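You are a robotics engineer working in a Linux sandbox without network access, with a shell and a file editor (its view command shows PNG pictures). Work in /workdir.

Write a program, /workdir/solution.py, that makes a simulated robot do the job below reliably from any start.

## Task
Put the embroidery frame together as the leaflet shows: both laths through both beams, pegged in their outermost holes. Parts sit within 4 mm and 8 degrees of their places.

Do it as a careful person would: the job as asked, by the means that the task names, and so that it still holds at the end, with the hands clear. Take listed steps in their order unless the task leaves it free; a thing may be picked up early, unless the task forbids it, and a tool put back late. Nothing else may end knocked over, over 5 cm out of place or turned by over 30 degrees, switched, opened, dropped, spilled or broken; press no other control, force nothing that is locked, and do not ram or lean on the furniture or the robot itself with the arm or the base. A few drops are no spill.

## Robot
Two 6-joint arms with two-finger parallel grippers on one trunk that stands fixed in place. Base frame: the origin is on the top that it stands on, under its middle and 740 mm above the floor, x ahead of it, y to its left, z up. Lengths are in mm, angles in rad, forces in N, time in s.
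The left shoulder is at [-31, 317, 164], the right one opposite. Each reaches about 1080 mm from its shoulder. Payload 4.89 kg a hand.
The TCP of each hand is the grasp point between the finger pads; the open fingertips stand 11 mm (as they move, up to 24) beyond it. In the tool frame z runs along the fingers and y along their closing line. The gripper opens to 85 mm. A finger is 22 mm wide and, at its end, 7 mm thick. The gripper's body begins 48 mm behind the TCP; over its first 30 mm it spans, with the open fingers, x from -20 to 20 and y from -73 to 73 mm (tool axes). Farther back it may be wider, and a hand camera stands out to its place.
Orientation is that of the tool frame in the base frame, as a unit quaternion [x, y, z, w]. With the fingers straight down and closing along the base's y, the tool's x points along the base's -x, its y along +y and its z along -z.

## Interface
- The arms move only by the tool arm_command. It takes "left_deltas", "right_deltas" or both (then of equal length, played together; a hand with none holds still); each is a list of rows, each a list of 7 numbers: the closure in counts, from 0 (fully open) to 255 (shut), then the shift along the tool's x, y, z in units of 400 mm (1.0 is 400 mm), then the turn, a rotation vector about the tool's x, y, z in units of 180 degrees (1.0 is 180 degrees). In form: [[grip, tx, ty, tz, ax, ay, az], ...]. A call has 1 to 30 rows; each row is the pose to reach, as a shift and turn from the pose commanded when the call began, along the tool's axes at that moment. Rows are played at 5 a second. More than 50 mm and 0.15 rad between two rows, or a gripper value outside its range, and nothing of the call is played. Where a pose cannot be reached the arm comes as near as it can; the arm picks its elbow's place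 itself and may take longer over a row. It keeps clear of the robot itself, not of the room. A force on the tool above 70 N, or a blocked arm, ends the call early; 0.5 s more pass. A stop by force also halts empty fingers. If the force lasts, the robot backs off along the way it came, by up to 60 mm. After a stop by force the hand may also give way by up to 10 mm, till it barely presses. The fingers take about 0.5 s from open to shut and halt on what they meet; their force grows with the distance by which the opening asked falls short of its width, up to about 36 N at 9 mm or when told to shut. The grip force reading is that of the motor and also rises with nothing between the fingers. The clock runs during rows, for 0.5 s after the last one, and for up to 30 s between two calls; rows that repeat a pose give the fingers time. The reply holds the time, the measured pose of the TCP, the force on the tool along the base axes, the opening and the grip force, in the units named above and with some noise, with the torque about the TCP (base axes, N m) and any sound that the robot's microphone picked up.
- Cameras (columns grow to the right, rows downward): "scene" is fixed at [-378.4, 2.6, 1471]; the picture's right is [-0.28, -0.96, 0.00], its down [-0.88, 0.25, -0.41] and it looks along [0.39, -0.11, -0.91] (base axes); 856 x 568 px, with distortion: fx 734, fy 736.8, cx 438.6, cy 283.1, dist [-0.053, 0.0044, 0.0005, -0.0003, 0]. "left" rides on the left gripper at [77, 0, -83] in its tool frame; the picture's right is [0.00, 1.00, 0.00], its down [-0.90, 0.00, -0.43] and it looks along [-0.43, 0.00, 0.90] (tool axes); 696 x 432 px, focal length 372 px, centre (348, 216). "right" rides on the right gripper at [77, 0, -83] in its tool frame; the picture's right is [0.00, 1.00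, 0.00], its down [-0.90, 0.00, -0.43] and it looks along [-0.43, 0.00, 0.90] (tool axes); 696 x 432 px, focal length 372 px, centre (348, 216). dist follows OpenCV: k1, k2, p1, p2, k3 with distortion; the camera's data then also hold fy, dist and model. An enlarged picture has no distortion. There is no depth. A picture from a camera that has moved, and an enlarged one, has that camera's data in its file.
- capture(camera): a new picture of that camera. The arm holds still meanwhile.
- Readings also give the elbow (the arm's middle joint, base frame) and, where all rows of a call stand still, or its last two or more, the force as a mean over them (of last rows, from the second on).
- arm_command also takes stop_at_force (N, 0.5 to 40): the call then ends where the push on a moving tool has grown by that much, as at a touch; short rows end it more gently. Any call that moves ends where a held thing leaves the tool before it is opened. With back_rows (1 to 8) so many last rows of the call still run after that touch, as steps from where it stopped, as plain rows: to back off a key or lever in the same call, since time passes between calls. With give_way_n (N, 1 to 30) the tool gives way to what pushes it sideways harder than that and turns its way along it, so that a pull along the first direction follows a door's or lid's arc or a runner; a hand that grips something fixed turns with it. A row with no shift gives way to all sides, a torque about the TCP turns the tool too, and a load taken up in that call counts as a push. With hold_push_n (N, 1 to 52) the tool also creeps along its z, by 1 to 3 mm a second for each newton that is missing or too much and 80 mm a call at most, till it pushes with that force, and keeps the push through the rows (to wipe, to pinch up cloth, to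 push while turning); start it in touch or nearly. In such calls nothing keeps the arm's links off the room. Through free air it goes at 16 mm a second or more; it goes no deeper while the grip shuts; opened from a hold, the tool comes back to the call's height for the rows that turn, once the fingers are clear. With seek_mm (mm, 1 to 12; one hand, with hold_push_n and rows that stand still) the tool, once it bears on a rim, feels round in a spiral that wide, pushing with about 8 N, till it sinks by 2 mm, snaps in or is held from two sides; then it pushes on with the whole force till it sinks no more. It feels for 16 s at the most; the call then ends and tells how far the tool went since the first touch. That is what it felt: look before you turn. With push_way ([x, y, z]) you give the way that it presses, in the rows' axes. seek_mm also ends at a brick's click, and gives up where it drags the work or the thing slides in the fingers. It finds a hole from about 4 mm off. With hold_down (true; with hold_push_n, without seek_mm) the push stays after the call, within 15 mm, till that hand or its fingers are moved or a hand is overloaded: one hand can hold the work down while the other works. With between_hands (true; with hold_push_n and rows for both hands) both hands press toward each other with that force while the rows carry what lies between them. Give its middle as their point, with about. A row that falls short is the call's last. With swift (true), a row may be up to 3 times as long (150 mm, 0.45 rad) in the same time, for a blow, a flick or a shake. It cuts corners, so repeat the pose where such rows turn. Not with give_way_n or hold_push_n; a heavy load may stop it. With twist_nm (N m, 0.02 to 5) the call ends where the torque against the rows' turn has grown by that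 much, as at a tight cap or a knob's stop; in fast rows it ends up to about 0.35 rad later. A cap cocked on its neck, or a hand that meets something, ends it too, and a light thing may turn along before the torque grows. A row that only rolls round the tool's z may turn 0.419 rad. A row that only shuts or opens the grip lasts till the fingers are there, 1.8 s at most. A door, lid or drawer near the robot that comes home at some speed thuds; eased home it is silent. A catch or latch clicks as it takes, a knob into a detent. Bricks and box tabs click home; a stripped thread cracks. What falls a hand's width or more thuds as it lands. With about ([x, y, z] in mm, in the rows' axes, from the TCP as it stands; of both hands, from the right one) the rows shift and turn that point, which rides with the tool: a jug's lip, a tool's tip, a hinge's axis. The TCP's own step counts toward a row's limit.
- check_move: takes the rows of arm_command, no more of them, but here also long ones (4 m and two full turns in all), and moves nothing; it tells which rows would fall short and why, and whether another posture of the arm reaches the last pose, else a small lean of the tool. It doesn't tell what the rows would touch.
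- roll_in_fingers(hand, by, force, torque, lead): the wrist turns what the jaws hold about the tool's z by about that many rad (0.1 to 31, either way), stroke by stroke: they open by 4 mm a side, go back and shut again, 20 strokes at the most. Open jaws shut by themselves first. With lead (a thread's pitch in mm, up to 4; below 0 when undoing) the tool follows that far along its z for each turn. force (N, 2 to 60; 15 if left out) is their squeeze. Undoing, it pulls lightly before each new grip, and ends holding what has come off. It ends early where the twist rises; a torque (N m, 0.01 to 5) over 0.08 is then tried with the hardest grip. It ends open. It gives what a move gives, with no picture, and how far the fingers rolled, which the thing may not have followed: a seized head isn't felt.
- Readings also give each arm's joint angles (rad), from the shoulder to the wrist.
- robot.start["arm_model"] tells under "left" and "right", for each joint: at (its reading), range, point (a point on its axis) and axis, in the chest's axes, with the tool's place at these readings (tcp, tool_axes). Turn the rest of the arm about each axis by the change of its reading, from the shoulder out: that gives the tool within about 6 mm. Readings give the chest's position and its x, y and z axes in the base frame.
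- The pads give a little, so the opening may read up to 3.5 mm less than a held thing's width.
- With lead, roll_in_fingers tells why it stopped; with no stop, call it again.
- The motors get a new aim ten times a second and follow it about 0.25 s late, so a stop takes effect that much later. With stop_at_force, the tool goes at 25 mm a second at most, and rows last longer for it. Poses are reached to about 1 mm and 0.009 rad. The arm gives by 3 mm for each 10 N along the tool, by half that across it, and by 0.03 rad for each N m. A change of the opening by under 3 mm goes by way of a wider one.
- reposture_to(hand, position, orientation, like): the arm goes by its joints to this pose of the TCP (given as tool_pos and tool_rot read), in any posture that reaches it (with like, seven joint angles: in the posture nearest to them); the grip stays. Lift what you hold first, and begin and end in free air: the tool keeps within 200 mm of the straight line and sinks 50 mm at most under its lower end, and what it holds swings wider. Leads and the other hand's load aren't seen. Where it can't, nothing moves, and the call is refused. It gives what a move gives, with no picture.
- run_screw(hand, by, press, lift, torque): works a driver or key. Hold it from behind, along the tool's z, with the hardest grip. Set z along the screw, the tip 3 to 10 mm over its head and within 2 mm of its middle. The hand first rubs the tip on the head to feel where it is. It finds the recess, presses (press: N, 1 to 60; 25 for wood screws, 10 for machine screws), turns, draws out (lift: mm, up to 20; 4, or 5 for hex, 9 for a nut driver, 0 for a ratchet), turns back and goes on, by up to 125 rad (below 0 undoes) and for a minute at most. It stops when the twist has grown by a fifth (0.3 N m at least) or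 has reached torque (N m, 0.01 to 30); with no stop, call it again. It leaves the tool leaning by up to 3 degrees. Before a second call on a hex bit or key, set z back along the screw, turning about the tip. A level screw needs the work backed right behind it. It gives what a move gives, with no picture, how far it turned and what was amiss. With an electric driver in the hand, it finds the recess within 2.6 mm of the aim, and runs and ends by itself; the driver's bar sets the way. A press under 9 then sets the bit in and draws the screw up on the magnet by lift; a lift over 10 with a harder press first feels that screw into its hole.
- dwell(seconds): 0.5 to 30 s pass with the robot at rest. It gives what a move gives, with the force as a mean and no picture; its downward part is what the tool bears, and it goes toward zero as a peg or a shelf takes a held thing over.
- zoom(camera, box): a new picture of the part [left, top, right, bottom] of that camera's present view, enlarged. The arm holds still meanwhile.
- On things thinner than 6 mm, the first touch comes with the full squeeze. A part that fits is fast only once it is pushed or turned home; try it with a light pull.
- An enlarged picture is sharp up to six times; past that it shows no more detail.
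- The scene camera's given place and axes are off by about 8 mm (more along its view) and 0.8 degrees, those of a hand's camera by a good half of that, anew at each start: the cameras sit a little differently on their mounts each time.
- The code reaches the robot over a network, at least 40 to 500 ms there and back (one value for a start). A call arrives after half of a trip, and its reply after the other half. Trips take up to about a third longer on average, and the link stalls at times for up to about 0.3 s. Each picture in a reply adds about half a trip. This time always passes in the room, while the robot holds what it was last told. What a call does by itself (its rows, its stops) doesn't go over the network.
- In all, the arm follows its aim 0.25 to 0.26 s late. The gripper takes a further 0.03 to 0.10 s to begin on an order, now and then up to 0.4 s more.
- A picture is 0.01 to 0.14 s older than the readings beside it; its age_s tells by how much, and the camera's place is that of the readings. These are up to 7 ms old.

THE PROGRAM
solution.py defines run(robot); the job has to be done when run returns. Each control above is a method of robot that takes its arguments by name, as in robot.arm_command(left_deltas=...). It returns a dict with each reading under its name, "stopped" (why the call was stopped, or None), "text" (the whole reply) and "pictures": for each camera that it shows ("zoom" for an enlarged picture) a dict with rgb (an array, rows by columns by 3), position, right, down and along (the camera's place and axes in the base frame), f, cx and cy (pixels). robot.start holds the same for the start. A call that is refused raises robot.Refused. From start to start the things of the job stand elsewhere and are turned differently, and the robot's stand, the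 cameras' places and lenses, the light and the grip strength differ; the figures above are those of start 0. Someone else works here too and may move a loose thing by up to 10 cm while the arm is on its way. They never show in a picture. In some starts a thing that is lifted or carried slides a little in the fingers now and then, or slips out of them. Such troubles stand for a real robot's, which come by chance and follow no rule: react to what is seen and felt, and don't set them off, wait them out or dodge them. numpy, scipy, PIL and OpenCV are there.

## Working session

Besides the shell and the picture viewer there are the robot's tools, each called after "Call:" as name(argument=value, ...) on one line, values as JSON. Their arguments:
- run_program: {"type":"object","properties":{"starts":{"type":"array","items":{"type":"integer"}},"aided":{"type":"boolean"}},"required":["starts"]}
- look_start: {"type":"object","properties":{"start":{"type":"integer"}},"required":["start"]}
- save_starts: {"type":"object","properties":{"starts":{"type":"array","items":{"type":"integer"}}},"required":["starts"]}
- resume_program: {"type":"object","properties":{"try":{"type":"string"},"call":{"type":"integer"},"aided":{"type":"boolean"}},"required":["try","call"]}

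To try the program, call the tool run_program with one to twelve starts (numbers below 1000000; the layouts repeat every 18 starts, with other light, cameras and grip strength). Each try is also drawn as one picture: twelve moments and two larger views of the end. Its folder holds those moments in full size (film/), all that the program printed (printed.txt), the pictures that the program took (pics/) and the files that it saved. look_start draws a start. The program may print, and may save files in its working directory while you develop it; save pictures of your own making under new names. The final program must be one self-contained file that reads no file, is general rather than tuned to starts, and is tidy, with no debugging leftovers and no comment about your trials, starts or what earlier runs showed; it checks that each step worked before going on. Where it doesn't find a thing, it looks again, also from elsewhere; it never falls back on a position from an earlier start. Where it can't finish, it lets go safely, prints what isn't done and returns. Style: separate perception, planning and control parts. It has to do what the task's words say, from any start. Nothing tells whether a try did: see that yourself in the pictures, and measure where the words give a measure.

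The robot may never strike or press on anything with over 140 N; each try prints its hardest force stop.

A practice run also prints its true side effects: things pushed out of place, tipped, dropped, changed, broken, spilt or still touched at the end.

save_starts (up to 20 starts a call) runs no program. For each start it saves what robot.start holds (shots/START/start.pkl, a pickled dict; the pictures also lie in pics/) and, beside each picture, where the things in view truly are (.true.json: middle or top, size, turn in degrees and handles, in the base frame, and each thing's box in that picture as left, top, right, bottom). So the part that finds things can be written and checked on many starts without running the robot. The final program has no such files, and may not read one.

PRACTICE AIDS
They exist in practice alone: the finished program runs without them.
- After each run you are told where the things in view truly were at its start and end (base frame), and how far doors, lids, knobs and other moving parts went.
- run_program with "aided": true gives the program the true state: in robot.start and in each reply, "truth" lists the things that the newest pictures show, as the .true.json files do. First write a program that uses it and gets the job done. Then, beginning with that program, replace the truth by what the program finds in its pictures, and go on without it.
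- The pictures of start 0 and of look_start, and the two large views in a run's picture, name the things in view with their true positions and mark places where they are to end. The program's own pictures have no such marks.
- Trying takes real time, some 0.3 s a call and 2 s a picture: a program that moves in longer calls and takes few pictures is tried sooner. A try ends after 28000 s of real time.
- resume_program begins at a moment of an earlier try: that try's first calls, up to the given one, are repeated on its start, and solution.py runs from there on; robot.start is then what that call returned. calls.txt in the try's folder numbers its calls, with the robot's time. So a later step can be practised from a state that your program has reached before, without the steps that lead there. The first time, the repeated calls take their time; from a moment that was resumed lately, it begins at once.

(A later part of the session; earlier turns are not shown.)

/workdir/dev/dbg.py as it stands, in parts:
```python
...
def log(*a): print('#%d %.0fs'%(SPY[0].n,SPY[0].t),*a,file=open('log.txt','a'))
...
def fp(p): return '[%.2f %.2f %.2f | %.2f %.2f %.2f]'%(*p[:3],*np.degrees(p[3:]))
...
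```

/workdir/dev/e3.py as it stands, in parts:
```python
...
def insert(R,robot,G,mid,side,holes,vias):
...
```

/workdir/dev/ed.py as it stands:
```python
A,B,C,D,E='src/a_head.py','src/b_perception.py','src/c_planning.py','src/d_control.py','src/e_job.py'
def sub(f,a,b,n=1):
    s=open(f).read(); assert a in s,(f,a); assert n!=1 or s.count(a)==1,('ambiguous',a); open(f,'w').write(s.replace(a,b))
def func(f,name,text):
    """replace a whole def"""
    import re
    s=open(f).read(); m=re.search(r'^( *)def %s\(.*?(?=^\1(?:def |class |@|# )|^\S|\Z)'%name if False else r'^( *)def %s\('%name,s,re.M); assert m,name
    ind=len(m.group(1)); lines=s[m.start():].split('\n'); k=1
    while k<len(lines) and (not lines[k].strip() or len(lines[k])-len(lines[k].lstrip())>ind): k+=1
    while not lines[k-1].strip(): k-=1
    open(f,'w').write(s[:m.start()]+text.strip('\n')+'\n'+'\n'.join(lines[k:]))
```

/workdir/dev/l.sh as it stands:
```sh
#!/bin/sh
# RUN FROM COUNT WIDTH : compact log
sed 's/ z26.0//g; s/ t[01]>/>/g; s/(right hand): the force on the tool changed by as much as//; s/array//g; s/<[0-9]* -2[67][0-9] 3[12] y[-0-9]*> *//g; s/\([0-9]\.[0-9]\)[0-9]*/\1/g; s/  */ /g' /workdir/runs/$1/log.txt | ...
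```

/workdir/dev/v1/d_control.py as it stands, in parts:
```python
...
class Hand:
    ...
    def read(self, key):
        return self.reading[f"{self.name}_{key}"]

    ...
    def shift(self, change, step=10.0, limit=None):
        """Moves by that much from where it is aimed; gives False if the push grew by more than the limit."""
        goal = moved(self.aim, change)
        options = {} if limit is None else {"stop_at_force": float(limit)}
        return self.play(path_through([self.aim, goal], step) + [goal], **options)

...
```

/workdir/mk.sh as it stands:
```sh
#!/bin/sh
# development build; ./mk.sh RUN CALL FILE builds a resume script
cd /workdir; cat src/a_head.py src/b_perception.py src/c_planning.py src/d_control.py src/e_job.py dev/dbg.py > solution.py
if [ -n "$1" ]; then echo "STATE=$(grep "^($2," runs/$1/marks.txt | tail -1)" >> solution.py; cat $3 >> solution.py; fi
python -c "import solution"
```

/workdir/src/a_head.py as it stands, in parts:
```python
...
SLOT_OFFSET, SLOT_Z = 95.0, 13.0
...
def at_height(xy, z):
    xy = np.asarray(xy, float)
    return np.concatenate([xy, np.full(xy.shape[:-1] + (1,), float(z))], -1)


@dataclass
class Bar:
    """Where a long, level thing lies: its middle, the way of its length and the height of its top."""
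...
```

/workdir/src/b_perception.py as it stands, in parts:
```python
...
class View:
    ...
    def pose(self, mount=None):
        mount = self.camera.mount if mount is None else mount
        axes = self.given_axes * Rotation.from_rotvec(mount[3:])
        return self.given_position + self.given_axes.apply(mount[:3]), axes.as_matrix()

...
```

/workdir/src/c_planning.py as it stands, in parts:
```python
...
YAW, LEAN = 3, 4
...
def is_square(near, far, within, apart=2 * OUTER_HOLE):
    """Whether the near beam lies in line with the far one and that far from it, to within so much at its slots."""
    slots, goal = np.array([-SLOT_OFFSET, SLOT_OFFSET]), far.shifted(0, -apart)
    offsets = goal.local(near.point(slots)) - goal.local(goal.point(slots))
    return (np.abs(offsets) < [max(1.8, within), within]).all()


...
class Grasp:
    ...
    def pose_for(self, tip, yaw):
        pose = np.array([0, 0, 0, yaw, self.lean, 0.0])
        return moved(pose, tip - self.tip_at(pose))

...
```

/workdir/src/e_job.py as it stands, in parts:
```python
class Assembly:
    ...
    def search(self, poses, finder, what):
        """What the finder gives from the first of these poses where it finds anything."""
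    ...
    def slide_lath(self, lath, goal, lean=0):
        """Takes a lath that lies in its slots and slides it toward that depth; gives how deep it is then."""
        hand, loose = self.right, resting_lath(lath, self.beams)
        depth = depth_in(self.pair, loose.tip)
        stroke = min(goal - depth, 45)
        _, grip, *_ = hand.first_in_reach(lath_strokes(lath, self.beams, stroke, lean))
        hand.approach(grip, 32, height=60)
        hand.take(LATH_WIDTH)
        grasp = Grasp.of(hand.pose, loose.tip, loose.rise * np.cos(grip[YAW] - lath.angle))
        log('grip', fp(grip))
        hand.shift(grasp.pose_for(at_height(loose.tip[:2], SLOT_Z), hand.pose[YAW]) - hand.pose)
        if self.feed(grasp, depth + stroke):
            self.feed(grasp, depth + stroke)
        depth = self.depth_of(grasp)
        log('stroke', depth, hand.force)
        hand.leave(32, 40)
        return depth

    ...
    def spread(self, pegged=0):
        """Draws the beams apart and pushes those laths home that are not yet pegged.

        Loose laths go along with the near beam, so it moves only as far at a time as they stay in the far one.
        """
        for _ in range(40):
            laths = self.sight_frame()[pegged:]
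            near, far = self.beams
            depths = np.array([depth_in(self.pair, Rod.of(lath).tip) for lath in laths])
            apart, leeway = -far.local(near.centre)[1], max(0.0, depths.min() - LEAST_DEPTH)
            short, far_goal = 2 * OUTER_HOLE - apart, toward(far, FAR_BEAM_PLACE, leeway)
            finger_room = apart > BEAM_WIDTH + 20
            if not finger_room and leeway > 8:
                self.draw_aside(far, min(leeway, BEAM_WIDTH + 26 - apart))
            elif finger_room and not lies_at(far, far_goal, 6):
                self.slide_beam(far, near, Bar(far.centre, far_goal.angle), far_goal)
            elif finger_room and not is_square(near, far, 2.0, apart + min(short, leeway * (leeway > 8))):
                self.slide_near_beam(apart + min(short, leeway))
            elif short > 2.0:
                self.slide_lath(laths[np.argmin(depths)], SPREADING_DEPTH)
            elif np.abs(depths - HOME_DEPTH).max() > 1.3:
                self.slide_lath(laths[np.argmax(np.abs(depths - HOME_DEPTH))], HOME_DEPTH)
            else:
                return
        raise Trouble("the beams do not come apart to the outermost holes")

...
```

```bash
cd /workdir; dev/l.sh 056_start212 193 140 190
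```

```text
#193 295s MARK 5
#195 297s frame (138.2 196.5 -0.1d) (137.8 228.5 -0.0d) rel [ 0.4 -32.0] [130.0 129.4] <139 197 13 y-90> <138 229 13 y-90> <43 185 13 y179> <233 186 13 y179>
#200 307s STOP right [139.8 230.4 50.0 | 0.1 -0.3 0.3] for [138.7 229.5 44.4 | 0.0 -0.0 0.2] 5 [-0.1 0.5 0.4]
#201 310s dragged [ 0.7 -6.1 13.6] [140.1 256.4 50.0 | 0.1 -0.1 0.3]
#204 315s OFF right [1.2 3.5 -6.4 | 0.0 0.0 -0.1]
#206 316s frame (138.5 196.4 -0.1d) (138.2 254.2 0.3d) rel [ -0.0 -57.7] [104.3 104.6 ] <139 197 13 y-90> <138 255 13 y-90> <43 185 13 y-180> <233 186 13 y-180>
#215 325s held (138.1 254.2 0.4d) (138.2 254.2 0.3d)
#223 336s frame (138.5 196.4 -0.1d) (137.2 289.5 -0.0d) rel [ 1.4 -93.1] [70.9 69.4] <139 197 13 y-90> <137 290 13 y-90> <43 187 13 y-179> <233 188 13 y-179>
#231 344s held (138.1 195.2 0.0d) (138.5 196.4 -0.1d)
#239 354s frame (136.8 176.5 -0.2d) (137.0 289.7 -0.0d) rel [ -0.1 -113.2] [50.8 48.4] <137 177 13 y-90> <137 290 13 y-90> <42 165 13 y179> <232 168 13 y179>
#248 365s grip [41.9 219.1 28.1 | 89.4 0.0 0.0]
#251 369s stroke 77.5 [-0.7 -0.7 -2.4]
#256 377s frame (135.0 188.3 -2.9d) (135.9 297.1 -3.5d) rel [ 5.6 -108.6] [56.4 62.2 ] <135 189 13 y-93> <136 298 13 y-94> <40 194 13 y179> <230 175 13 y180>
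#265 386s held (136.1 298.4 -3.7d) (135.9 297.1 -3.5d)
#274 397s frame (134.7 188.5 -2.8d) (137.3 290.2 0.0d) rel [ -2.6 -101.7] [57.7 76.3] <135 189 13 y-93> <138 291 13 y-90> <40 194 13 y179> <230 175 13 y179>
#282 405s held (134.7 188.2 -2.8d) (134.7 188.5 -2.8d)
#290 415s frame (137.6 180.3 -0.0d) (137.4 290.5 -0.0d) rel [ 0.2 -110.1] [54.3 63.7] <138 180 13 y-90> <138 291 13 y-90> <43 182 13 y-180> <233 172 13 y-180>
#297 426s grip [232.9 224.0 28.1 | -89.7 0.0 0.0]
#300 430s stroke 77.3 [-0.2 -0.2 0.2]
#305 437s frame (137.4 180.2 -0.0d) (137.3 290.6 0.0d) rel [ 0.0 -110.3] [77.5 63.7] <138 181 13 y-90> <138 291 13 y-90> <43 182 13 y-180> <233 195 13 y-180>
#312 445s held (137.4 179.5 0.0d) (137.4 180.2 -0.0d)
#320 455s frame (137.4 166.1 0.0d) (137.4 290.2 0.0d) rel [ -0.0 -124.1] [63.8 50. ] <138 167 13 y-90> <138 291 13 y-90> <43 168 13 y-180> <233 181 13 y-180>
#328 465s grip [42.5 214.6 28.1 | 90.2 0.0 0.0]
#331 468s stroke 76.9 [ 0.2 0.1 -0.2]
#336 476s frame (137.5 169.3 -1.4d) (137.3 290.9 -0.3d) rel [ 0.8 -121.5] [64.3 75.7 ] <138 170 13 y-91> <138 291 13 y-90> <43 195 13 y180> <233 182 13 y180>
#345 486s held (137.5 169.7 -1.4d) (137.5 169.3 -1.4d)
#352 495s frame (136.7 154.8 -0.2d) (137.1 291.1 -0.3d) rel [ 0.4 -136.3] [51.3 59.5] <137 155 13 y-90> <138 291 13 y-90> <42 179 13 y180> <232 169 13 y180>
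#358 505s grip [231.6 209.6 28.1 | -90.2 0.0 0.0]
#361 509s stroke 76.8 [-0.3 -0.7 0.5]
#366 517s frame (136.2 154.9 -0.2d) (137.2 291.4 -0.1d) rel [ -0.6 -136.5] [76.0 59.5] <136 155 13 y-90> <138 292 13 y-90> <41 179 13 y180> <231 195 13 y180>
#374 525s held (136.1 155.0 -0.2d) (136.2 154.9 -0.2d)
#383 536s frame (138.5 145.2 -0.2d) (137.4 291.9 -0.1d) rel [ 1.3 -146.6] [66.6 49.9] <139 145 13 y-90> <138 292 13 y-90> <43 169 13 y-180> <233 185 13 y-180>
#391 548s grip [42.7 205.3 28.1 | -89.7 0.0 0.0]
#394 551s stroke 76.5 [-0.2 0.3 -0.1]
#399 559s frame (138.6 145.3 -0.4d) (137.9 291.9 -0.3d) rel [ 1.6 -146.6] [66.7 75.7] <139 146 13 y-90> <138 292 13 y-90> <43 196 13 y-180> <233 186 13 y180>
#407 568s held (138.7 145.1 -0.4d) (138.6 145.3 -0.4d)
#416 579s frame (135.6 127.8 -0.4d) (137.6 292.0 -0.4d) rel [ -0.8 -164.2] [50.4 59.3 ] <136 128 13 y-90> <138 292 13 y-90> <41 179 13 y179> <231 169 13 y179>
#423 590s grip [231.3 195.9 28.1 | -90.8 0.0 0.0]
#426 594s stroke 77.0 [-0.1 -0.2 1.2]
#431 602s frame (136.0 128.3 -0.3d) (138.4 292.4 -0.2d) rel [ -1.7 -164.1] [76.5 59.3] <136 129 13 y-90> <139 293 13 y-90> <42 180 13 y179> <233 196 13 y179>
#438 609s held (135.9 127.9 -0.3d) (136.0 128.3 -0.3d)
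#447 620s frame (138.2 118.3 -0.0d) (138.2 292.5 -0.2d) rel [ 0.7 -174.2] [68.6 50.0] <139 119 13 y-90> <139 293 13 y-90> <43 170 13 y180> <234 188 13 y180>
#455 632s grip [43.0 192.2 28.1 | -90.1 0.0 0.0]
#458 636s stroke 77.1 [ 0. 0.3 -0.3]
#463 643s frame (137.3 126.6 -2.1d) (138.4 310.0 -3.3d) rel [ 9.5 -183.1] [68.2 53.7] <138 127 13 y-92> <139 310 13 y-93> <43 197 13 y180> <233 200 13 y180>
#473 651s held (138.3 311.7 -3.0d) (138.4 310.0 -3.3d)
#482 662s frame (137.2 126.6 -2.1d) (137.0 289.7 0.0d) rel [ -0.1 -163.1] [81.2 77.1] <138 127 13 y-92> <138 290 13 y-90> <43 194 13 y180> <233 198 13 y180>
#488 669s held (137.2 126.4 -2.0d) (137.2 126.6 -2.1d)
#496 678s frame (137.1 109.4 0.1d) (137.0 289.6 0.1d) rel [ -0.2 -180.2 ] [68.5 59.7] <138 110 13 y-90> <138 290 13 y-90> <43 177 13 y180> <233 186 13 y-180>
#503 689s grip [42.0 187.7 28.1 | -90.1 0.0 0.0]
#506 693s stroke 81.9 [-0.2 0. -1.1]
#511 701s frame (135.9 126.7 -2.5d) (136.9 301.4 -2.5d) rel [ 6.7 -174.5] [73.6 66.6] <136 127 13 y-93> <137 302 13 y-93> <42 199 13 y180> <232 198 13 y180>
#523 711s held (137.0 301.2 -2.5d) (136.9 301.4 -2.5d)
#531 721s frame (135.9 126.4 -2.4d) (136.6 289.2 0.1d) rel [ -1.1 -162.8] [79.7 79.8] <136 127 13 y-93> <137 290 13 y-90> <42 196 13 y180> <232 197 13 y180>
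#539 729s held (135.9 126.6 -2.4d) (135.9 126.4 -2.4d)
#548 740s frame (137.1 109.1 -0.0d) (136.7 289.2 0.1d) rel [ -0.0 -180.1 ] [70.0 62.9] <137 110 13 y-90> <137 290 13 y-90> <42 179 13 y-180> <232 187 13 y-180>
#554 750s grip [42.1 189.1 28.1 | -89.9 0.0 0.0]
#557 754s stroke 83.5 [-0.1 -0.7 0.5]
#562 762s frame (135.5 111.9 -1.3d) (135.2 291.9 -0.9d) rel [ 3.3 -179.9] [69.8 79.3 ] <136 112 13 y-91> <136 292 13 y-91> <41 200 13 y-180> <231 187 13 y-180>
#571 771s held (135.6 111.0 -1.3d) (135.5 111.9 -1.3d)
#578 780s frame (132.2 111.3 -0.8d) (135.2 291.8 -0.9d) rel [ 0.1 -180.6 ] [69.4 78.5] <133 112 13 y-91> <136 292 13 y-91> <39 199 13 y179> <229 187 13 y179>
#585 790s grip [229.0 193.3 28.1 | -90.9 0.0 0.0]
#588 794s stroke 83.1 [-0.2 -0.3 0.3]
#593 802s frame (133.0 111.5 -0.7d) (135.3 291.8 -1.0d) rel [ 0.8 -180.2] [83.0 78.5] <133 112 13 y-91> <136 292 13 y-91> <40 199 13 y179> <230 200 13 y179>
#600 812s grip [39.1 200.8 28.1 | -90.6 0.0 0.0]
#603 815s stroke 83.0 [0.1 0.4 0.1]
#608 823s frame (133.0 111.5 -0.7d) (135.3 291.8 -1.0d) rel [ 0.8 -180.3] [83.0 82.9] <133 112 13 y-91> <136 292 13 y-91> <40 204 13 y179> <230 200 13 y179>
#608 823s MARK 6
#610 827s pegs [([ 33.4 , -270.1]), ([ 82.4, -270.4]), ([ 133.3, -270.5]), ([ 182.9, -270.2])] [] 
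#612 831s frame (132.8 111.6 -0.6d) (135.1 291.9 -1.0d) rel [ 0.8 -180.3] [83.0 83.0] <133 112 13 y-91> <136 292 13 y-91> <40 204 13 y179> <230 200 13 y179>
#624 855s hole [230.2 290.1] [230.1 290.2] tip [228.9 268.2 42.7 ] <229 267 64 y-90>
#628 862s STOP right [229.5 282.8 54.9 | -89.9 29.8 0.1] for [230.2 283.3 50.9 | -89.9 29.6 -0.1] 7 [-0.2 -0.1 0.3]
#628 862s in [-0.9 -0.1 0.1] [-0.2 -0.1 0.3]
#633 872s STOP right [229.5 287.0 71.1 | -89.9 30.4 0.1] for [230.0 287.8 65.0 | -90.0 30.0 0.0] 8 [-0.3 -0.8 0.8]
#633 872s proud -0.0 [-0.3 -0.8 0.8] <230 289 23 y-90>
#634 873s MARK 7
#637 881s pegs [([ 33.3, -269.9]), ([ 82.1, -270.3]), ([ 133.2, -270.2])] [([ 183.2 , -269.9])] <229 289 24 y-90>
#639 885s frame (133.0 111.4 -0.7d) (134.5 291.2 -1.3d) rel [ 2.6 -179.7] [83.2 83.1] <133 112 13 y-91> <135 292 13 y-91> <39 204 13 y180> <229 199 13 y180>
#647 893s held (132.8 111.6 -0.6d) (133.0 111.4 -0.7d)
#655 902s frame (130.3 111.0 -1.6d) (134.5 290.9 -1.3d) rel [ -0.1 -179.9] [82.2 84.1] <131 112 13 y-92> <135 292 13 y-91> <38 205 13 y179> <228 198 13 y179>
#665 923s hole [ 40.1 293.0] [ 39.5 293.1 ] tip [ 60.7 280.8 43.7] <61 281 65 y-30> <229 289 24 y-90>
#671 932s STOP right [46.3 290.3 55.1 | -29.6 29.9 -0.1] for [46.8 289.8 49.8 | -29.8 29.6 0.1] 7 [-0.5 -0.3 0. ]
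#671 932s in [ 0.3 0.6 -0. ] [-0.5 -0.3 0. ]
#677 942s STOP right [40.3 291.2 71.3 | -30.2 30.0 -0.0] for [41.0 291.2 65.1 | -30.5 29.6 0.2] 7 [ 0.6 -0.3 -0.1]
#677 942s proud 0.1 [ 0.6 -0.3 -0.1] <41 293 23 y-30> <230 289 24 y-90>
#678 944s MARK 8
#680 950s OFF right [0.5 0.9 -6.2 | 0.1 -0.3 -0.3]
#682 951s pegs [([ 33.3, -270.4 ]), ([ 82.2, -270.8])] [([ 133.1, -270.4]), ([ 183.0, -270.4 ])] <41 293 24 y-30> <230 289 24 y-90>
#684 955s beams (130.3 111.2 -1.6d) (135.3 290.9 -1.1d) rel [ -0.2 179.7] <131 112 13 y-92> <136 291 13 y-91>
#693 964s held (130.4 112.1 -1.7d) (130.3 111.2 -1.6d)
#702 975s beams (132.4 111.7 -1.2d) (135.4 291.1 -1.1d) rel [ -0.8 179.4] <132 112 13 y-91> <136 291 13 y-91>
#714 998s hole [227.1 109.2] [227.3 109.6] tip [227.0 88.1 42.7] <227 87 64 y-90> <41 293 24 y-30> <230 289 24 y-90>
#720 1007s STOP right [227.2 101.7 55.1 | -89.7 30.2 -0.1] for [227.8 102.3 51.1 | -89.9 30.3 0.0] 7 [0.3 0.5 0.5]
#720 1007s in [ 0.1 -0.1 -0.2] [0.3 0.5 0.5]
#726 1017s STOP right [226.6 106.7 71.0 | -90.1 29.9 -0.0] for [227.2 107.3 65.7 | -90.2 29.7 0.1] 7 [0.2 0.5 0.5]
#726 1017s proud -0.1 [0.2 0.5 0.5] <227 108 23 y-90> <41 293 24 y-30> <230 289 24 y-90>
#727 1018s MARK 9
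#730 1026s pegs [([ 33.3, -270.5])] [([ 82.9, -270.6]), ([ 133.0, -270.6]), ([ 182.9, -270.5])] <227 108 24 y-90> <41 293 24 y-30> <230 289 24 y-90>
#732 1030s beams (131.8 110.8 -1.6d) (135.4 291.0 -1.2d) rel [ -1.4 180.2] <132 111 13 y-92> <136 291 13 y-91>
#743 1052s hole [ 37.3 113.4] [ 36.8 113.4] tip [ 57.2 102.4 43.6] <57 102 65 y-30> <227 108 24 y-90> <41 293 24 y-30> <230 289 24 y-90>
#746 1058s STOP right [42.3 111.5 55.3 | -30.0 29.9 0.2] for [42.4 111.3 50.9 | -30.2 30.0 0.3] 7 [ 0.8 -0.3 0.1]
#746 1058s in [-1.1 1.3 0.1 ] [ 0.8 -0.3 0.1]
#752 1068s STOP right [38.6 113.7 71.1 | -29.7 30.2 -0.5] for [39.0 113.1 65.6 | -29.9 30.0 -0.2] 7 [-0.3 -0.6 -0.1]
#752 1068s proud -0.0 [-0.3 -0.6 -0.1] <36 115 23 y-30> <226 108 24 y-90> <41 294 24 y-30> <230 289 24 y-90>
#753 1069s MARK 10
#756 1073s beams (130.9 111.2 -1.8d) (135.5 291.0 -1.2d) rel [ -1.0 179.8] <131 111 13 y-92> <136 291 13 y-91>
#758 1074s corners [None, None, None, None] [([230.4, 289.0]), ([ 40.5, 293.0]), ([225.8, 108.3]), ([ 35.9, 114.2])]
#760 1076s corners [([229.4 , 288.3]), ([ 40.9 , 293.3]), ([225.5, 108.4]), ([ 35.9, 114.5])] [([230.4, 289.0]), ([ 40.5, 293.0]), ([225.8, 108.3]), ([ 35.9, 114.2])]
```

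```bash
cd /workdir; ls runs/056_start212 | head -20; sed -n '245,254p;452,460p' runs/056_start212/calls.txt | cut -c1-300
```

```text
calls.txt
film
film.png
log.txt
marks.txt
pics
printed.txt
solution.py
245 360.9 s arm_command
246 362.8 s arm_command
247 363.8 s arm_command
248 365.1 s arm_command
249 366.1 s arm_command
250 368.0 s arm_command
251 369.0 s arm_command
252 370.3 s arm_command
253 371.6 s arm_command
254 373.2 s arm_command
452 627.5 s arm_command
453 629.3 s arm_command
454 630.3 s arm_command
455 631.6 s arm_command
456 632.6 s arm_command
457 634.5 s arm_command
458 635.5 s arm_command
459 636.8 s arm_command
460 638.0 s arm_command
```

```bash
cd /workdir; cat > dev/drag.py <<'EOF'
"""how far the beams moved in each stroke"""
import re,sys,glob,numpy as np
for pat in sys.argv[1:]:
  for d in sorted(glob.glob('runs/'+pat)):
    L=open(d+'/log.txt').read().split('\n'); last=None; grip=None; out=[]; n=0
    for l in L:
        m=re.search(r' frame \((\S+) (\S+) (\S+)d z26.0\) \((\S+) (\S+) (\S+)d',l)
        if m:
            v=np.array(list(map(float,m.groups()))); n+=1
            if grip is not None and last is not None:
                e=[abs(v[k+1]-last[k+1])+abs(v[k+2]-last[k+2])*1.66 for k in(0,3)]
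                out.append('%s%d/%d:%.0f,%.0f'%('N' if grip[0]<130 else 'F',grip[1],grip[3],*e)+('*' if max(e)>3 else ''))
            last=v; grip=None
        m=re.search(r' grip \[(\S+) (\S+) (\S+) \| (\S+) (\S+)',l)
        if m and last is not None: grip=list(map(float,m.groups()))
    print(d[5:],n,' '.join(out))
EOF
python dev/drag.py '056*' '055*'
```

```text
056_start200 21 N220/89:1,1 F220/-90:0,0 F207/-90:0,0 N209/-90:0,0 N196/-90:19,16* F197/-90:0,0 N190/-90:0,1 F188/-90:0,0 N196/-90:0,0
056_start201 19 F220/-90:1,1 N221/89:2,1 N209/-91:0,0 F208/-91:6,6* F195/-90:1,1 N199/-90:2,2 N191/-90:3,2* F189/-90:0,1 N204/-90:0,0
056_start204 21 N125/-89:5,0* F220/-89:1,2 N224/90:0,1 F208/-89:1,1 N208/-89:0,0 F196/-90:0,3 N193/-88:1,1 F190/-90:1,0 N192/-90:0,1
056_start205 21 N221/89:1,1 F222/-90:2,2 F208/-89:0,0 N209/-90:1,0 F195/-89:2,2 N196/-89:0,0 F194/-89:1,0 N195/-89:6,4* N197/-89:0,0 F199/-89:0,0
056_start210 0 
056_start211 24 F219/-90:6,5* N221/90:1,1 F214/-88:0,1 N209/-90:0,0 F197/-90:3,4* N193/-89:3,3 N194/-89:1,1 F190/-90:3,2* N199/-90:0,0 F201/-89:0,0
056_start212 30 N219/89:16,13* F224/-89:0,0 N214/90:6,1* F209/-90:0,1 N205/-89:0,1 F195/-90:1,1 N192/-90:12,23* N187/-90:22,16* N189/-89:5,5* F193/-90:0,0 N200/-90:0,0
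056_start213 20 F220/-91:0,1 N221/89:2,1 N208/-89:1,1 F206/-89:14,9* F195/-90:1,1 N200/-89:0,1 F188/-89:0,0 N189/-89:0,0Traceback (most recent call last):
  File "/workdir/dev/drag.py", line 5, in <module>
    L=open(d+'/log.txt').read().split('\n'); last=None; grip=None; out=[]; n=0
      ~~~~^^^^^^^^^^^^^^
FileNotFoundError: [Errno 2] No such file or directory: 'runs/055_start199/log.txt'
```

```bash
cd /workdir; cat > /tmp/e1.py <<'EOF'
import sys; sys.path.insert(0,'dev')
from ed import *
sub(E,'''        hand.shift(grasp.pose_for(at_height(loose.tip[:2], SLOT_Z), hand.pose[YAW]) - hand.pose)
''','''        hand.shift(grasp.pose_for(at_height(loose.tip[:2], sliding_height(loose)), hand.pose[YAW]) - hand.pose)
        log('set', fp(hand.pose - grip), hand.force)
''')
sub(E,'''        log('stroke', depth, hand.force)
''','''        log('stroke', depth, hand.force, fp(hand.pose - grip))
''')
sub(E,'''            elif finger_room and not is_square(near, far, 2.0, apart + min(short, leeway * (leeway > 8))):
''','''            elif finger_room and not is_square(near, far, 2.0, apart + worthwhile_step(short, leeway)):
''')
sub(C,'''@dataclass
class Grasp:''','''def sliding_height(lath):
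    """How high a resting lath is held to slide it; one that lies flat is pressed down, so as not to lift the beams."""
    return SLOT_Z if lath.rise > 0 else lath.tip[2] - 0.3


def worthwhile_step(short, leeway):
    """How far the near beam is drawn out next: not at all while the laths leave it only a little of its way."""
    return min(short, leeway) if leeway > min(short, 20) else 0.0


@dataclass
class Grasp:''')
EOF
python /tmp/e1.py && ./mk.sh
```

```text
(no output)
```

Call:
run_program(starts=[210,212,300,301,302,303,304,305,306,307,308,309], aided=true)

```text
start 210: the program ran to its end; ended at 907 s after 580 calls; force stops 0; side effects: none; picture: runs/057_start210/film.png
truly, at the start (base frame, mm): frame beam middle [84.0, 143.0, 13.0], turned -107.0 degrees; frame beam middle [92.0, 285.0, 13.0], turned -72.0 degrees; frame lath middle [110.0, -158.0, 24.0], turned -90.0 degrees; frame lath middle [109.0, -210.0, 24.0], turned -90.0 degrees; brass peg middle [34.0, -268.0, 32.0], turned 90.0 degrees; brass peg middle [84.0, -268.0, 32.0], turned 90.0 degrees; brass peg middle [134.0, -268.0, 32.0], turned 90.0 degrees; brass peg middle [184.0, -269.0, 32.0], turned 90.0 degrees; frame leaflet middle [416.0, 102.0, 133.0], turned -103.0 degrees
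truly, at the end (base frame, mm): frame beam middle [133.0, 109.0, 13.0], turned -90.0 degrees; frame beam middle [134.0, 290.0, 13.0], turned -90.0 degrees; frame lath middle [38.0, 200.0, 13.0], turned 179.0 degrees; frame lath middle [229.0, 199.0, 13.0], turned 179.0 degrees; brass peg middle [38.0, 110.0, 24.0], turned -30.0 degrees; brass peg middle [228.0, 108.0, 24.0], turned -91.0 degrees; brass peg middle [40.0, 290.0, 24.0], turned -31.0 degrees; brass peg middle [229.0, 289.0, 24.0], turned -90.0 degrees; frame leaflet middle [416.0, 102.0, 133.0], turned -103.0 degrees; pink scarf middle [345.0, 508.0, 18.0], its own corners [[384.0, 483.0, 1.0], [445.0, 590.0, 1.0], [250.0, 601.0, 1.0], [215.0, 441.0, 1.0]], 37% lying open
The frame is put together.

start 212: the program ran to its end; ended at 914 s after 612 calls; force stops 0; side effects: none; picture: runs/057_start212/film.png
truly, at the start (base frame, mm): frame beam middle [84.0, 112.0, 13.0], turned -100.0 degrees; frame beam middle [94.0, 272.0, 13.0], turned -68.0 degrees; frame lath middle [108.0, -160.0, 24.0], turned -90.0 degrees; frame lath middle [108.0, -212.0, 24.0], turned -90.0 degrees; brass peg middle [33.0, -270.0, 32.0], turned 90.0 degrees; brass peg middle [83.0, -270.0, 32.0], turned 90.0 degrees; brass peg middle [133.0, -270.0, 32.0], turned 90.0 degrees; brass peg middle [183.0, -270.0, 32.0], turned 90.0 degrees; frame leaflet middle [429.0, 34.0, 133.0], turned -100.0 degrees
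truly, at the end (base frame, mm): frame beam middle [139.0, 111.0, 13.0], turned -90.0 degrees; frame beam middle [136.0, 291.0, 13.0], turned -90.0 degrees; frame lath middle [43.0, 201.0, 13.0], turned -179.0 degrees; frame lath middle [233.0, 201.0, 13.0], turned -179.0 degrees; brass peg middle [44.0, 111.0, 24.0], turned -30.0 degrees; brass peg middle [235.0, 111.0, 24.0], turned -90.0 degrees; brass peg middle [41.0, 291.0, 24.0], turned -30.0 degrees; brass peg middle [232.0, 291.0, 24.0], turned -90.0 degrees; frame leaflet middle [429.0, 34.0, 133.0], turned -100.0 degrees; pink scarf middle [345.0, 508.0, 18.0], its own corners [[384.0, 483.0, 1.0], [445.0, 590.0, 1.0], [250.0, 601.0, 1.0], [215.0, 441.0, 1.0]], 37% lying open
The frame is put together.

start 300: the program ran to its end; ended at 952 s after 589 calls; force stops 0; side effects: none; picture: runs/057_start300/film.png
truly, at the start (base frame, mm): frame beam middle [84.0, 143.0, 13.0], turned -107.0 degrees; frame beam middle [92.0, 285.0, 13.0], turned -72.0 degrees; frame lath middle [110.0, -158.0, 24.0], turned -90.0 degrees; frame lath middle [109.0, -210.0, 24.0], turned -90.0 degrees; brass peg middle [34.0, -268.0, 32.0], turned 90.0 degrees; brass peg middle [84.0, -268.0, 32.0], turned 90.0 degrees; brass peg middle [134.0, -268.0, 32.0], turned 90.0 degrees; brass peg middle [184.0, -269.0, 32.0], turned 90.0 degrees; frame leaflet middle [416.0, 102.0, 133.0], turned -103.0 degrees; yellow t-shirt middle [322.0, -444.0, 9.0], its own corners (two of the hem, then the upper outer ends) [[388.0, -323.0, 2.0], [381.0, -324.0, 16.0], [459.0, -425.0, 9.0], [468.0, -435.0, 10.0]], the middle of its top edge [226.0, -347.0, 23.0], 32% lying open
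truly, at the end (base frame, mm): frame beam middle [138.0, 112.0, 13.0], turned -90.0 degrees; frame beam middle [139.0, 292.0, 13.0], turned -90.0 degrees; frame lath middle [43.0, 202.0, 13.0], turned 179.0 degrees; frame lath middle [234.0, 201.0, 13.0], turned 179.0 degrees; brass peg middle [43.0, 113.0, 24.0], turned -31.0 degrees; brass peg middle [233.0, 111.0, 24.0], turned -91.0 degrees; brass peg middle [45.0, 292.0, 24.0], turned -30.0 degrees; brass peg middle [235.0, 291.0, 24.0], turned -91.0 degrees; frame leaflet middle [416.0, 102.0, 133.0], turned -103.0 degrees; pink scarf middle [345.0, 508.0, 18.0], its own corners [[384.0, 483.0, 1.0], [445.0, 590.0, 1.0], [250.0, 601.0, 1.0], [215.0, 441.0, 1.0]], 37% lying open
Trouble: the right hand met something on its way down
The frame is put together.

start 301: the program ran to its end; ended at 883 s after 529 calls; force stops 0; side effects: none; picture: runs/057_start301/film.png
truly, at the start (base frame, mm): frame beam middle [116.0, 145.0, 13.0], turned -116.0 degrees; frame beam middle [92.0, 296.0, 13.0], turned -84.0 degrees; frame lath middle [108.0, -160.0, 24.0], turned -90.0 degrees; frame lath middle [108.0, -212.0, 24.0], turned -90.0 degrees; brass peg middle [33.0, -270.0, 32.0], turned 90.0 degrees; brass peg middle [83.0, -270.0, 32.0], turned 90.0 degrees; brass peg middle [133.0, -270.0, 32.0], turned 90.0 degrees; brass peg middle [183.0, -270.0, 32.0], turned 90.0 degrees; frame leaflet middle [429.0, 145.0, 133.0], turned -92.0 degrees; yellow t-shirt middle [322.0, -444.0, 9.0], its own corners (two of the hem, then the upper outer ends) [[388.0, -323.0, 2.0], [381.0, -324.0, 16.0], [459.0, -425.0, 9.0], [468.0, -435.0, 10.0]], the middle of its top edge [226.0, -347.0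, 23.0], 32% lying open
truly, at the end (base frame, mm): frame beam middle [139.0, 110.0, 13.0], turned -90.0 degrees; frame beam middle [140.0, 290.0, 13.0], turned -90.0 degrees; frame lath middle [45.0, 201.0, 13.0], turned 180.0 degrees; frame lath middle [235.0, 199.0, 13.0], turned 180.0 degrees; brass peg middle [44.0, 111.0, 24.0], turned -30.0 degrees; brass peg middle [234.0, 110.0, 24.0], turned -89.0 degrees; brass peg middle [45.0, 291.0, 24.0], turned -30.0 degrees; brass peg middle [235.0, 289.0, 24.0], turned -90.0 degrees; frame leaflet middle [429.0, 145.0, 133.0], turned -92.0 degrees; pink scarf middle [345.0, 508.0, 18.0], its own corners [[384.0, 483.0, 1.0], [445.0, 590.0, 1.0], [250.0, 601.0, 1.0], [215.0, 441.0, 1.0]], 37% lying open
The frame is put together.

start 302: the program ran to its end; ended at 1001 s after 568 calls; force stops 0; side effects: none; picture: runs/057_start302/film.png
truly, at the start (base frame, mm): frame beam middle [84.0, 112.0, 13.0], turned -100.0 degrees; frame beam middle [94.0, 272.0, 13.0], turned -68.0 degrees; frame lath middle [108.0, -160.0, 24.0], turned -90.0 degrees; frame lath middle [108.0, -212.0, 24.0], turned -90.0 degrees; brass peg middle [33.0, -270.0, 32.0], turned 90.0 degrees; brass peg middle [83.0, -270.0, 32.0], turned 90.0 degrees; brass peg middle [133.0, -270.0, 32.0], turned 90.0 degrees; brass peg middle [183.0, -270.0, 32.0], turned 90.0 degrees; frame leaflet middle [429.0, 34.0, 133.0], turned -100.0 degrees; yellow t-shirt middle [322.0, -444.0, 9.0], its own corners (two of the hem, then the upper outer ends) [[388.0, -323.0, 2.0], [381.0, -324.0, 16.0], [459.0, -425.0, 9.0], [468.0, -435.0, 10.0]], the middle of its top edge [226.0, -347.0, 23.0], 32% lying open
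truly, at the end (base frame, mm): frame beam middle [143.0, 110.0, 13.0], turned -88.0 degrees; frame beam middle [138.0, 291.0, 13.0], turned -89.0 degrees; frame lath middle [46.0, 198.0, 13.0], turned -179.0 degrees; frame lath middle [236.0, 202.0, 13.0], turned -179.0 degrees; brass peg middle [48.0, 108.0, 24.0], turned -30.0 degrees; brass peg middle [238.0, 113.0, 24.0], turned -89.0 degrees; brass peg middle [44.0, 288.0, 24.0], turned -30.0 degrees; brass peg middle [233.0, 293.0, 24.0], turned -90.0 degrees; frame leaflet middle [429.0, 34.0, 133.0], turned -100.0 degrees; pink scarf middle [345.0, 508.0, 18.0], its own corners [[384.0, 483.0, 1.0], [445.0, 590.0, 1.0], [250.0, 601.0, 1.0], [215.0, 441.0, 1.0]], 37% lying open
Trouble: the beams do not slide
The frame is put together.

start 303: the program ran to its end; ended at 1353 s after 740 calls; force stops 0; side effects: none; picture: runs/057_start303/film.png
truly, at the start (base frame, mm): frame beam middle [107.0, 121.0, 13.0], turned -97.0 degrees; frame beam middle [99.0, 300.0, 13.0], turned -81.0 degrees; frame lath middle [108.0, -160.0, 24.0], turned -90.0 degrees; frame lath middle [108.0, -212.0, 24.0], turned -90.0 degrees; brass peg middle [33.0, -270.0, 32.0], turned 90.0 degrees; brass peg middle [83.0, -270.0, 32.0], turned 90.0 degrees; brass peg middle [133.0, -270.0, 32.0], turned 90.0 degrees; brass peg middle [183.0, -270.0, 32.0], turned 90.0 degrees; frame leaflet middle [413.0, 82.0, 133.0], turned -90.0 degrees; yellow t-shirt middle [322.0, -444.0, 9.0], its own corners (two of the hem, then the upper outer ends) [[388.0, -323.0, 2.0], [381.0, -324.0, 16.0], [459.0, -425.0, 9.0], [468.0, -435.0, 10.0]], the middle of its top edge [226.0, -347.0, 23.0], 32% lying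 open
truly, at the end (base frame, mm): frame beam middle [137.0, 109.0, 13.0], turned -90.0 degrees; frame beam middle [135.0, 289.0, 13.0], turned -90.0 degrees; frame lath middle [41.0, 198.0, 13.0], turned -179.0 degrees; frame lath middle [230.0, 199.0, 13.0], turned -179.0 degrees; brass peg middle [42.0, 108.0, 24.0], turned -44.0 degrees; brass peg middle [231.0, 109.0, 24.0], turned -165.0 degrees; brass peg middle [41.0, 289.0, 24.0], turned -40.0 degrees; brass peg middle [230.0, 290.0, 24.0], turned -80.0 degrees; frame leaflet middle [413.0, 82.0, 133.0], turned -90.0 degrees; pink scarf middle [345.0, 508.0, 18.0], its own corners [[384.0, 483.0, 1.0], [445.0, 590.0, 1.0], [250.0, 601.0, 1.0], [215.0, 441.0, 1.0]], 37% lying open
Trouble: stopped in row 10 (right hand): the held thing left the tool; the commanded pose is now the measured one
Trouble: stopped in row 19 (right hand): the held thing left the tool; the commanded pose is now the measured one
The frame is put together.

start 304: the program ran to its end; ended at 987 s after 566 calls; force stops 0; side effects: none; picture: runs/057_start304/film.png
truly, at the start (base frame, mm): frame beam middle [71.0, 129.0, 13.0], turned -68.0 degrees; frame beam middle [146.0, 304.0, 13.0], turned -102.0 degrees; frame lath middle [108.0, -160.0, 24.0], turned -90.0 degrees; frame lath middle [108.0, -212.0, 24.0], turned -90.0 degrees; brass peg middle [33.0, -270.0, 32.0], turned 90.0 degrees; brass peg middle [83.0, -270.0, 32.0], turned 90.0 degrees; brass peg middle [133.0, -270.0, 32.0], turned 90.0 degrees; brass peg middle [183.0, -270.0, 32.0], turned 90.0 degrees; frame leaflet middle [457.0, 65.0, 133.0], turned -80.0 degrees; yellow t-shirt middle [322.0, -444.0, 9.0], its own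 corners (two of the hem, then the upper outer ends) [[388.0, -323.0, 2.0], [381.0, -324.0, 16.0], [459.0, -425.0, 9.0], [468.0, -435.0, 10.0]], the middle of its top edge [226.0, -347.0, 23.0], 32% lying open
truly, at the end (base frame, mm): frame beam middle [139.0, 109.0, 13.0], turned -90.0 degrees; frame beam middle [139.0, 289.0, 13.0], turned -90.0 degrees; frame lath middle [44.0, 199.0, 13.0], turned -180.0 degrees; frame lath middle [234.0, 200.0, 13.0], turned -180.0 degrees; brass peg middle [45.0, 108.0, 24.0], turned -43.0 degrees; brass peg middle [234.0, 110.0, 24.0], turned -75.0 degrees; brass peg middle [45.0, 289.0, 24.0], turned 135.0 degrees; brass peg middle [234.0, 289.0, 24.0], turned -90.0 degrees; frame leaflet middle [457.0, 65.0, 133.0], turned -80.0 degrees; pink scarf middle [345.0, 508.0, 18.0], its own corners [[384.0, 483.0, 1.0], [445.0, 590.0, 1.0], [250.0, 601.0, 1.0], [215.0, 441.0, 1.0]], 37% lying open
Trouble: cannot find the lath in its slot
Trouble: stopped in row 17 (right hand): the held thing left the tool; the commanded pose is now the measured one
The frame is put together.

start 305: the program ran to its end; ended at 936 s after 555 calls; force stops 0; side effects: none; picture: runs/057_start305/film.png
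truly, at the start (base frame, mm): frame beam middle [130.0, 141.0, 13.0], turned -113.0 degrees; frame beam middle [82.0, 291.0, 13.0], turned -80.0 degrees; frame lath middle [108.0, -160.0, 24.0], turned -90.0 degrees; frame lath middle [108.0, -212.0, 24.0], turned -90.0 degrees; brass peg middle [33.0, -270.0, 32.0], turned 90.0 degrees; brass peg middle [83.0, -270.0, 32.0], turned 90.0 degrees; brass peg middle [133.0, -270.0, 32.0], turned 90.0 degrees; brass peg middle [183.0, -270.0, 32.0], turned 90.0 degrees; frame leaflet middle [463.0, 96.0, 133.0], turned -108.0 degrees; yellow t-shirt middle [322.0, -444.0, 9.0], its own corners (two of the hem, then the upper outer ends) [[388.0, -323.0, 2.0], [381.0, -324.0, 16.0], [459.0, -425.0, 9.0], [468.0, -435.0, 10.0]], the middle of its top edge [226.0, -347.0, 23.0], 32% lying open; lath board middle [108.0, -215.0, 17.0], turned -90.0 degrees
truly, at the end (base frame, mm): frame beam middle [135.0, 108.0, 13.0], turned -91.0 degrees; frame beam middle [137.0, 289.0, 13.0], turned -91.0 degrees; frame lath middle [41.0, 200.0, 13.0], turned 179.0 degrees; frame lath middle [230.0, 197.0, 13.0], turned 179.0 degrees; brass peg middle [39.0, 110.0, 24.0], turned -30.0 degrees; brass peg middle [229.0, 107.0, 24.0], turned -90.0 degrees; brass peg middle [42.0, 290.0, 24.0], turned -30.0 degrees; brass peg middle [232.0, 287.0, 24.0], turned -90.0 degrees; frame leaflet middle [463.0, 96.0, 133.0], turned -108.0 degrees; pink scarf middle [345.0, 508.0, 18.0], its own corners [[384.0, 483.0, 1.0], [445.0, 590.0, 1.0], [250.0, 601.0, 1.0], [215.0, 441.0, 1.0]], 37% lying open
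Trouble: cannot find the lath in its slot
The frame is put together.

start 306: the program ran to its end; ended at 871 s after 535 calls; force stops 0; side effects: none; picture: runs/057_start306/film.png
truly, at the start (base frame, mm): frame beam middle [139.0, 130.0, 13.0], turned -72.0 degrees; frame beam middle [66.0, 289.0, 13.0], turned -81.0 degrees; frame lath middle [108.0, -160.0, 24.0], turned -90.0 degrees; frame lath middle [108.0, -212.0, 24.0], turned -90.0 degrees; brass peg middle [33.0, -270.0, 32.0], turned 90.0 degrees; brass peg middle [83.0, -270.0, 32.0], turned 90.0 degrees; brass peg middle [133.0, -270.0, 32.0], turned 90.0 degrees; brass peg middle [183.0, -270.0, 32.0], turned 90.0 degrees; frame leaflet middle [403.0, -11.0, 133.0], turned -83.0 degrees; yellow t-shirt middle [322.0, -444.0, 9.0], its own corners (two of the hem, then the upper outer ends) [[388.0, -323.0, 2.0], [381.0, -324.0, 16.0], [459.0, -425.0, 9.0], [468.0, -435.0, 10.0]], the middle of its top edge [226.0, -347.0, 23.0], 32% lying open; lath board middle [108.0, -215.0, 17.0], turned -90.0 degrees
truly, at the end (base frame, mm): frame beam middle [135.0, 111.0, 13.0], turned -90.0 degrees; frame beam middle [136.0, 291.0, 13.0], turned -90.0 degrees; frame lath middle [40.0, 202.0, 13.0], turned 180.0 degrees; frame lath middle [230.0, 200.0, 13.0], turned 180.0 degrees; brass peg middle [40.0, 112.0, 24.0], turned -30.0 degrees; brass peg middle [230.0, 110.0, 24.0], turned -90.0 degrees; brass peg middle [40.0, 292.0, 24.0], turned -30.0 degrees; brass peg middle [231.0, 291.0, 24.0], turned -90.0 degrees; frame leaflet middle [403.0, -11.0, 133.0], turned -83.0 degrees; pink scarf middle [345.0, 508.0, 18.0], its own corners [[384.0, 483.0, 1.0], [445.0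, 590.0, 1.0], [250.0, 601.0, 1.0], [215.0, 441.0, 1.0]], 37% lying open
The frame is put together.

start 307: the program ran to its end; ended at 1017 s after 491 calls; force stops 0; side effects: none; picture: runs/057_start307/film.png
truly, at the start (base frame, mm): frame beam middle [82.0, 149.0, 13.0], turned -111.0 degrees; frame beam middle [127.0, 298.0, 13.0], turned -89.0 degrees; frame lath middle [108.0, -160.0, 24.0], turned -90.0 degrees; frame lath middle [108.0, -212.0, 24.0], turned -90.0 degrees; brass peg middle [33.0, -270.0, 32.0], turned 90.0 degrees; brass peg middle [83.0, -270.0, 32.0], turned 90.0 degrees; brass peg middle [133.0, -270.0, 32.0], turned 90.0 degrees; frame leaflet middle [410.0, 156.0, 133.0], turned -98.0 degrees; yellow t-shirt middle [322.0, -444.0, 9.0], its own corners (two of the hem, then the upper outer ends) [[388.0, -323.0, 2.0], [381.0, -324.0, 16.0], [459.0, -425.0, 9.0], [468.0, -435.0, 10.0]], the middle of its top edge [226.0, -347.0, 23.0], 32% lying open
truly, at the end (base frame, mm): frame beam middle [132.0, 111.0, 13.0], turned -90.0 degrees; frame beam middle [133.0, 291.0, 13.0], turned -90.0 degrees; frame lath middle [38.0, 201.0, 13.0], turned 180.0 degrees; frame lath middle [228.0, 200.0, 13.0], turned 180.0 degrees; brass peg middle [38.0, 111.0, 24.0], turned -30.0 degrees; brass peg middle [228.0, 110.0, 24.0], turned -90.0 degrees; brass peg middle [38.0, 292.0, 24.0], turned -30.0 degrees; brass peg middle [228.0, 290.0, 24.0], turned -90.0 degrees; frame leaflet middle [410.0, 156.0, 133.0], turned -98.0 degrees; pink scarf middle [345.0, 508.0, 18.0], its own corners [[384.0, 483.0, 1.0], [445.0, 590.0, 1.0], [250.0, 601.0, 1.0], [215.0, 441.0, 1.0]], 37% lying open
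The frame is put together.

start 308: the program ran to its end; ended at 874 s after 523 calls; force stops 0; side effects: none; picture: runs/057_start308/film.png
truly, at the start (base frame, mm): frame beam middle [114.0, 121.0, 13.0], turned -80.0 degrees; frame beam middle [145.0, 292.0, 13.0], turned -74.0 degrees; frame lath middle [137.0, -162.0, 24.0], turned -91.0 degrees; frame lath middle [137.0, -214.0, 24.0], turned -91.0 degrees; brass peg middle [61.0, -271.0, 32.0], turned 89.0 degrees; brass peg middle [111.0, -271.0, 32.0], turned 89.0 degrees; brass peg middle [161.0, -272.0, 32.0], turned 89.0 degrees; brass peg middle [211.0, -273.0, 32.0], turned 89.0 degrees; frame leaflet middle [459.0, 84.0, 133.0], turned -85.0 degrees
truly, at the end (base frame, mm): frame beam middle [139.0, 110.0, 13.0], turned -90.0 degrees; frame beam middle [139.0, 290.0, 13.0], turned -90.0 degrees; frame lath middle [45.0, 200.0, 13.0], turned -180.0 degrees; frame lath middle [234.0, 201.0, 13.0], turned 180.0 degrees; brass peg middle [44.0, 110.0, 24.0], turned -31.0 degrees; brass peg middle [234.0, 110.0, 24.0], turned -90.0 degrees; brass peg middle [44.0, 290.0, 24.0], turned -31.0 degrees; brass peg middle [234.0, 291.0, 24.0], turned -91.0 degrees; frame leaflet middle [459.0, 84.0, 133.0], turned -85.0 degrees; pink scarf middle [345.0, 508.0, 18.0], its own corners [[384.0, 483.0, 1.0], [445.0, 590.0, 1.0], [250.0, 601.0, 1.0], [215.0, 441.0, 1.0]], 37% lying open
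Trouble: cannot find the lath in its slot
The frame is put together.

start 309: the program ran to its end; ended at 927 s after 557 calls; force stops 0; side effects: none; picture: runs/057_start309/film.png
truly, at the start (base frame, mm): frame beam middle [96.0, 140.0, 13.0], turned -68.0 degrees; frame beam middle [62.0, 275.0, 13.0], turned -72.0 degrees; frame lath middle [109.0, -160.0, 24.0], turned -91.0 degrees; frame lath middle [108.0, -212.0, 24.0], turned -91.0 degrees; brass peg middle [33.0, -269.0, 32.0], turned 89.0 degrees; brass peg middle [83.0, -269.0, 32.0], turned 89.0 degrees; brass peg middle [133.0, -270.0, 32.0], turned 89.0 degrees; brass peg middle [183.0, -271.0, 32.0], turned 89.0 degrees; frame leaflet middle [429.0, 2.0, 133.0], turned -87.0 degrees; yellow t-shirt middle [322.0, -444.0, 9.0], its own corners (two of the hem, then the upper outer ends) [[388.0, -323.0, 2.0], [381.0, -324.0, 16.0], [459.0, -425.0, 9.0], [468.0, -435.0, 10.0]], the middle of its top edge [226.0, -347.0, 23.0], 32% lying open
truly, at the end (base frame, mm): frame beam middle [142.0, 109.0, 13.0], turned -89.0 degrees; frame beam middle [141.0, 290.0, 13.0], turned -90.0 degrees; frame lath middle [46.0, 199.0, 13.0], turned -180.0 degrees; frame lath middle [236.0, 201.0, 13.0], turned -179.0 degrees; brass peg middle [47.0, 109.0, 24.0], turned -30.0 degrees; brass peg middle [237.0, 111.0, 24.0], turned -90.0 degrees; brass peg middle [46.0, 289.0, 24.0], turned -30.0 degrees; brass peg middle [236.0, 290.0, 24.0], turned -90.0 degrees; frame leaflet middle [429.0, 2.0, 133.0], turned -87.0 degrees; pink scarf middle [345.0, 508.0, 18.0], its own corners [[384.0, 483.0, 1.0], [445.0, 590.0, 1.0], [250.0, 601.0, 1.0], [215.0, 441.0, 1.0]], 37%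 lying open
The frame is put together.
```

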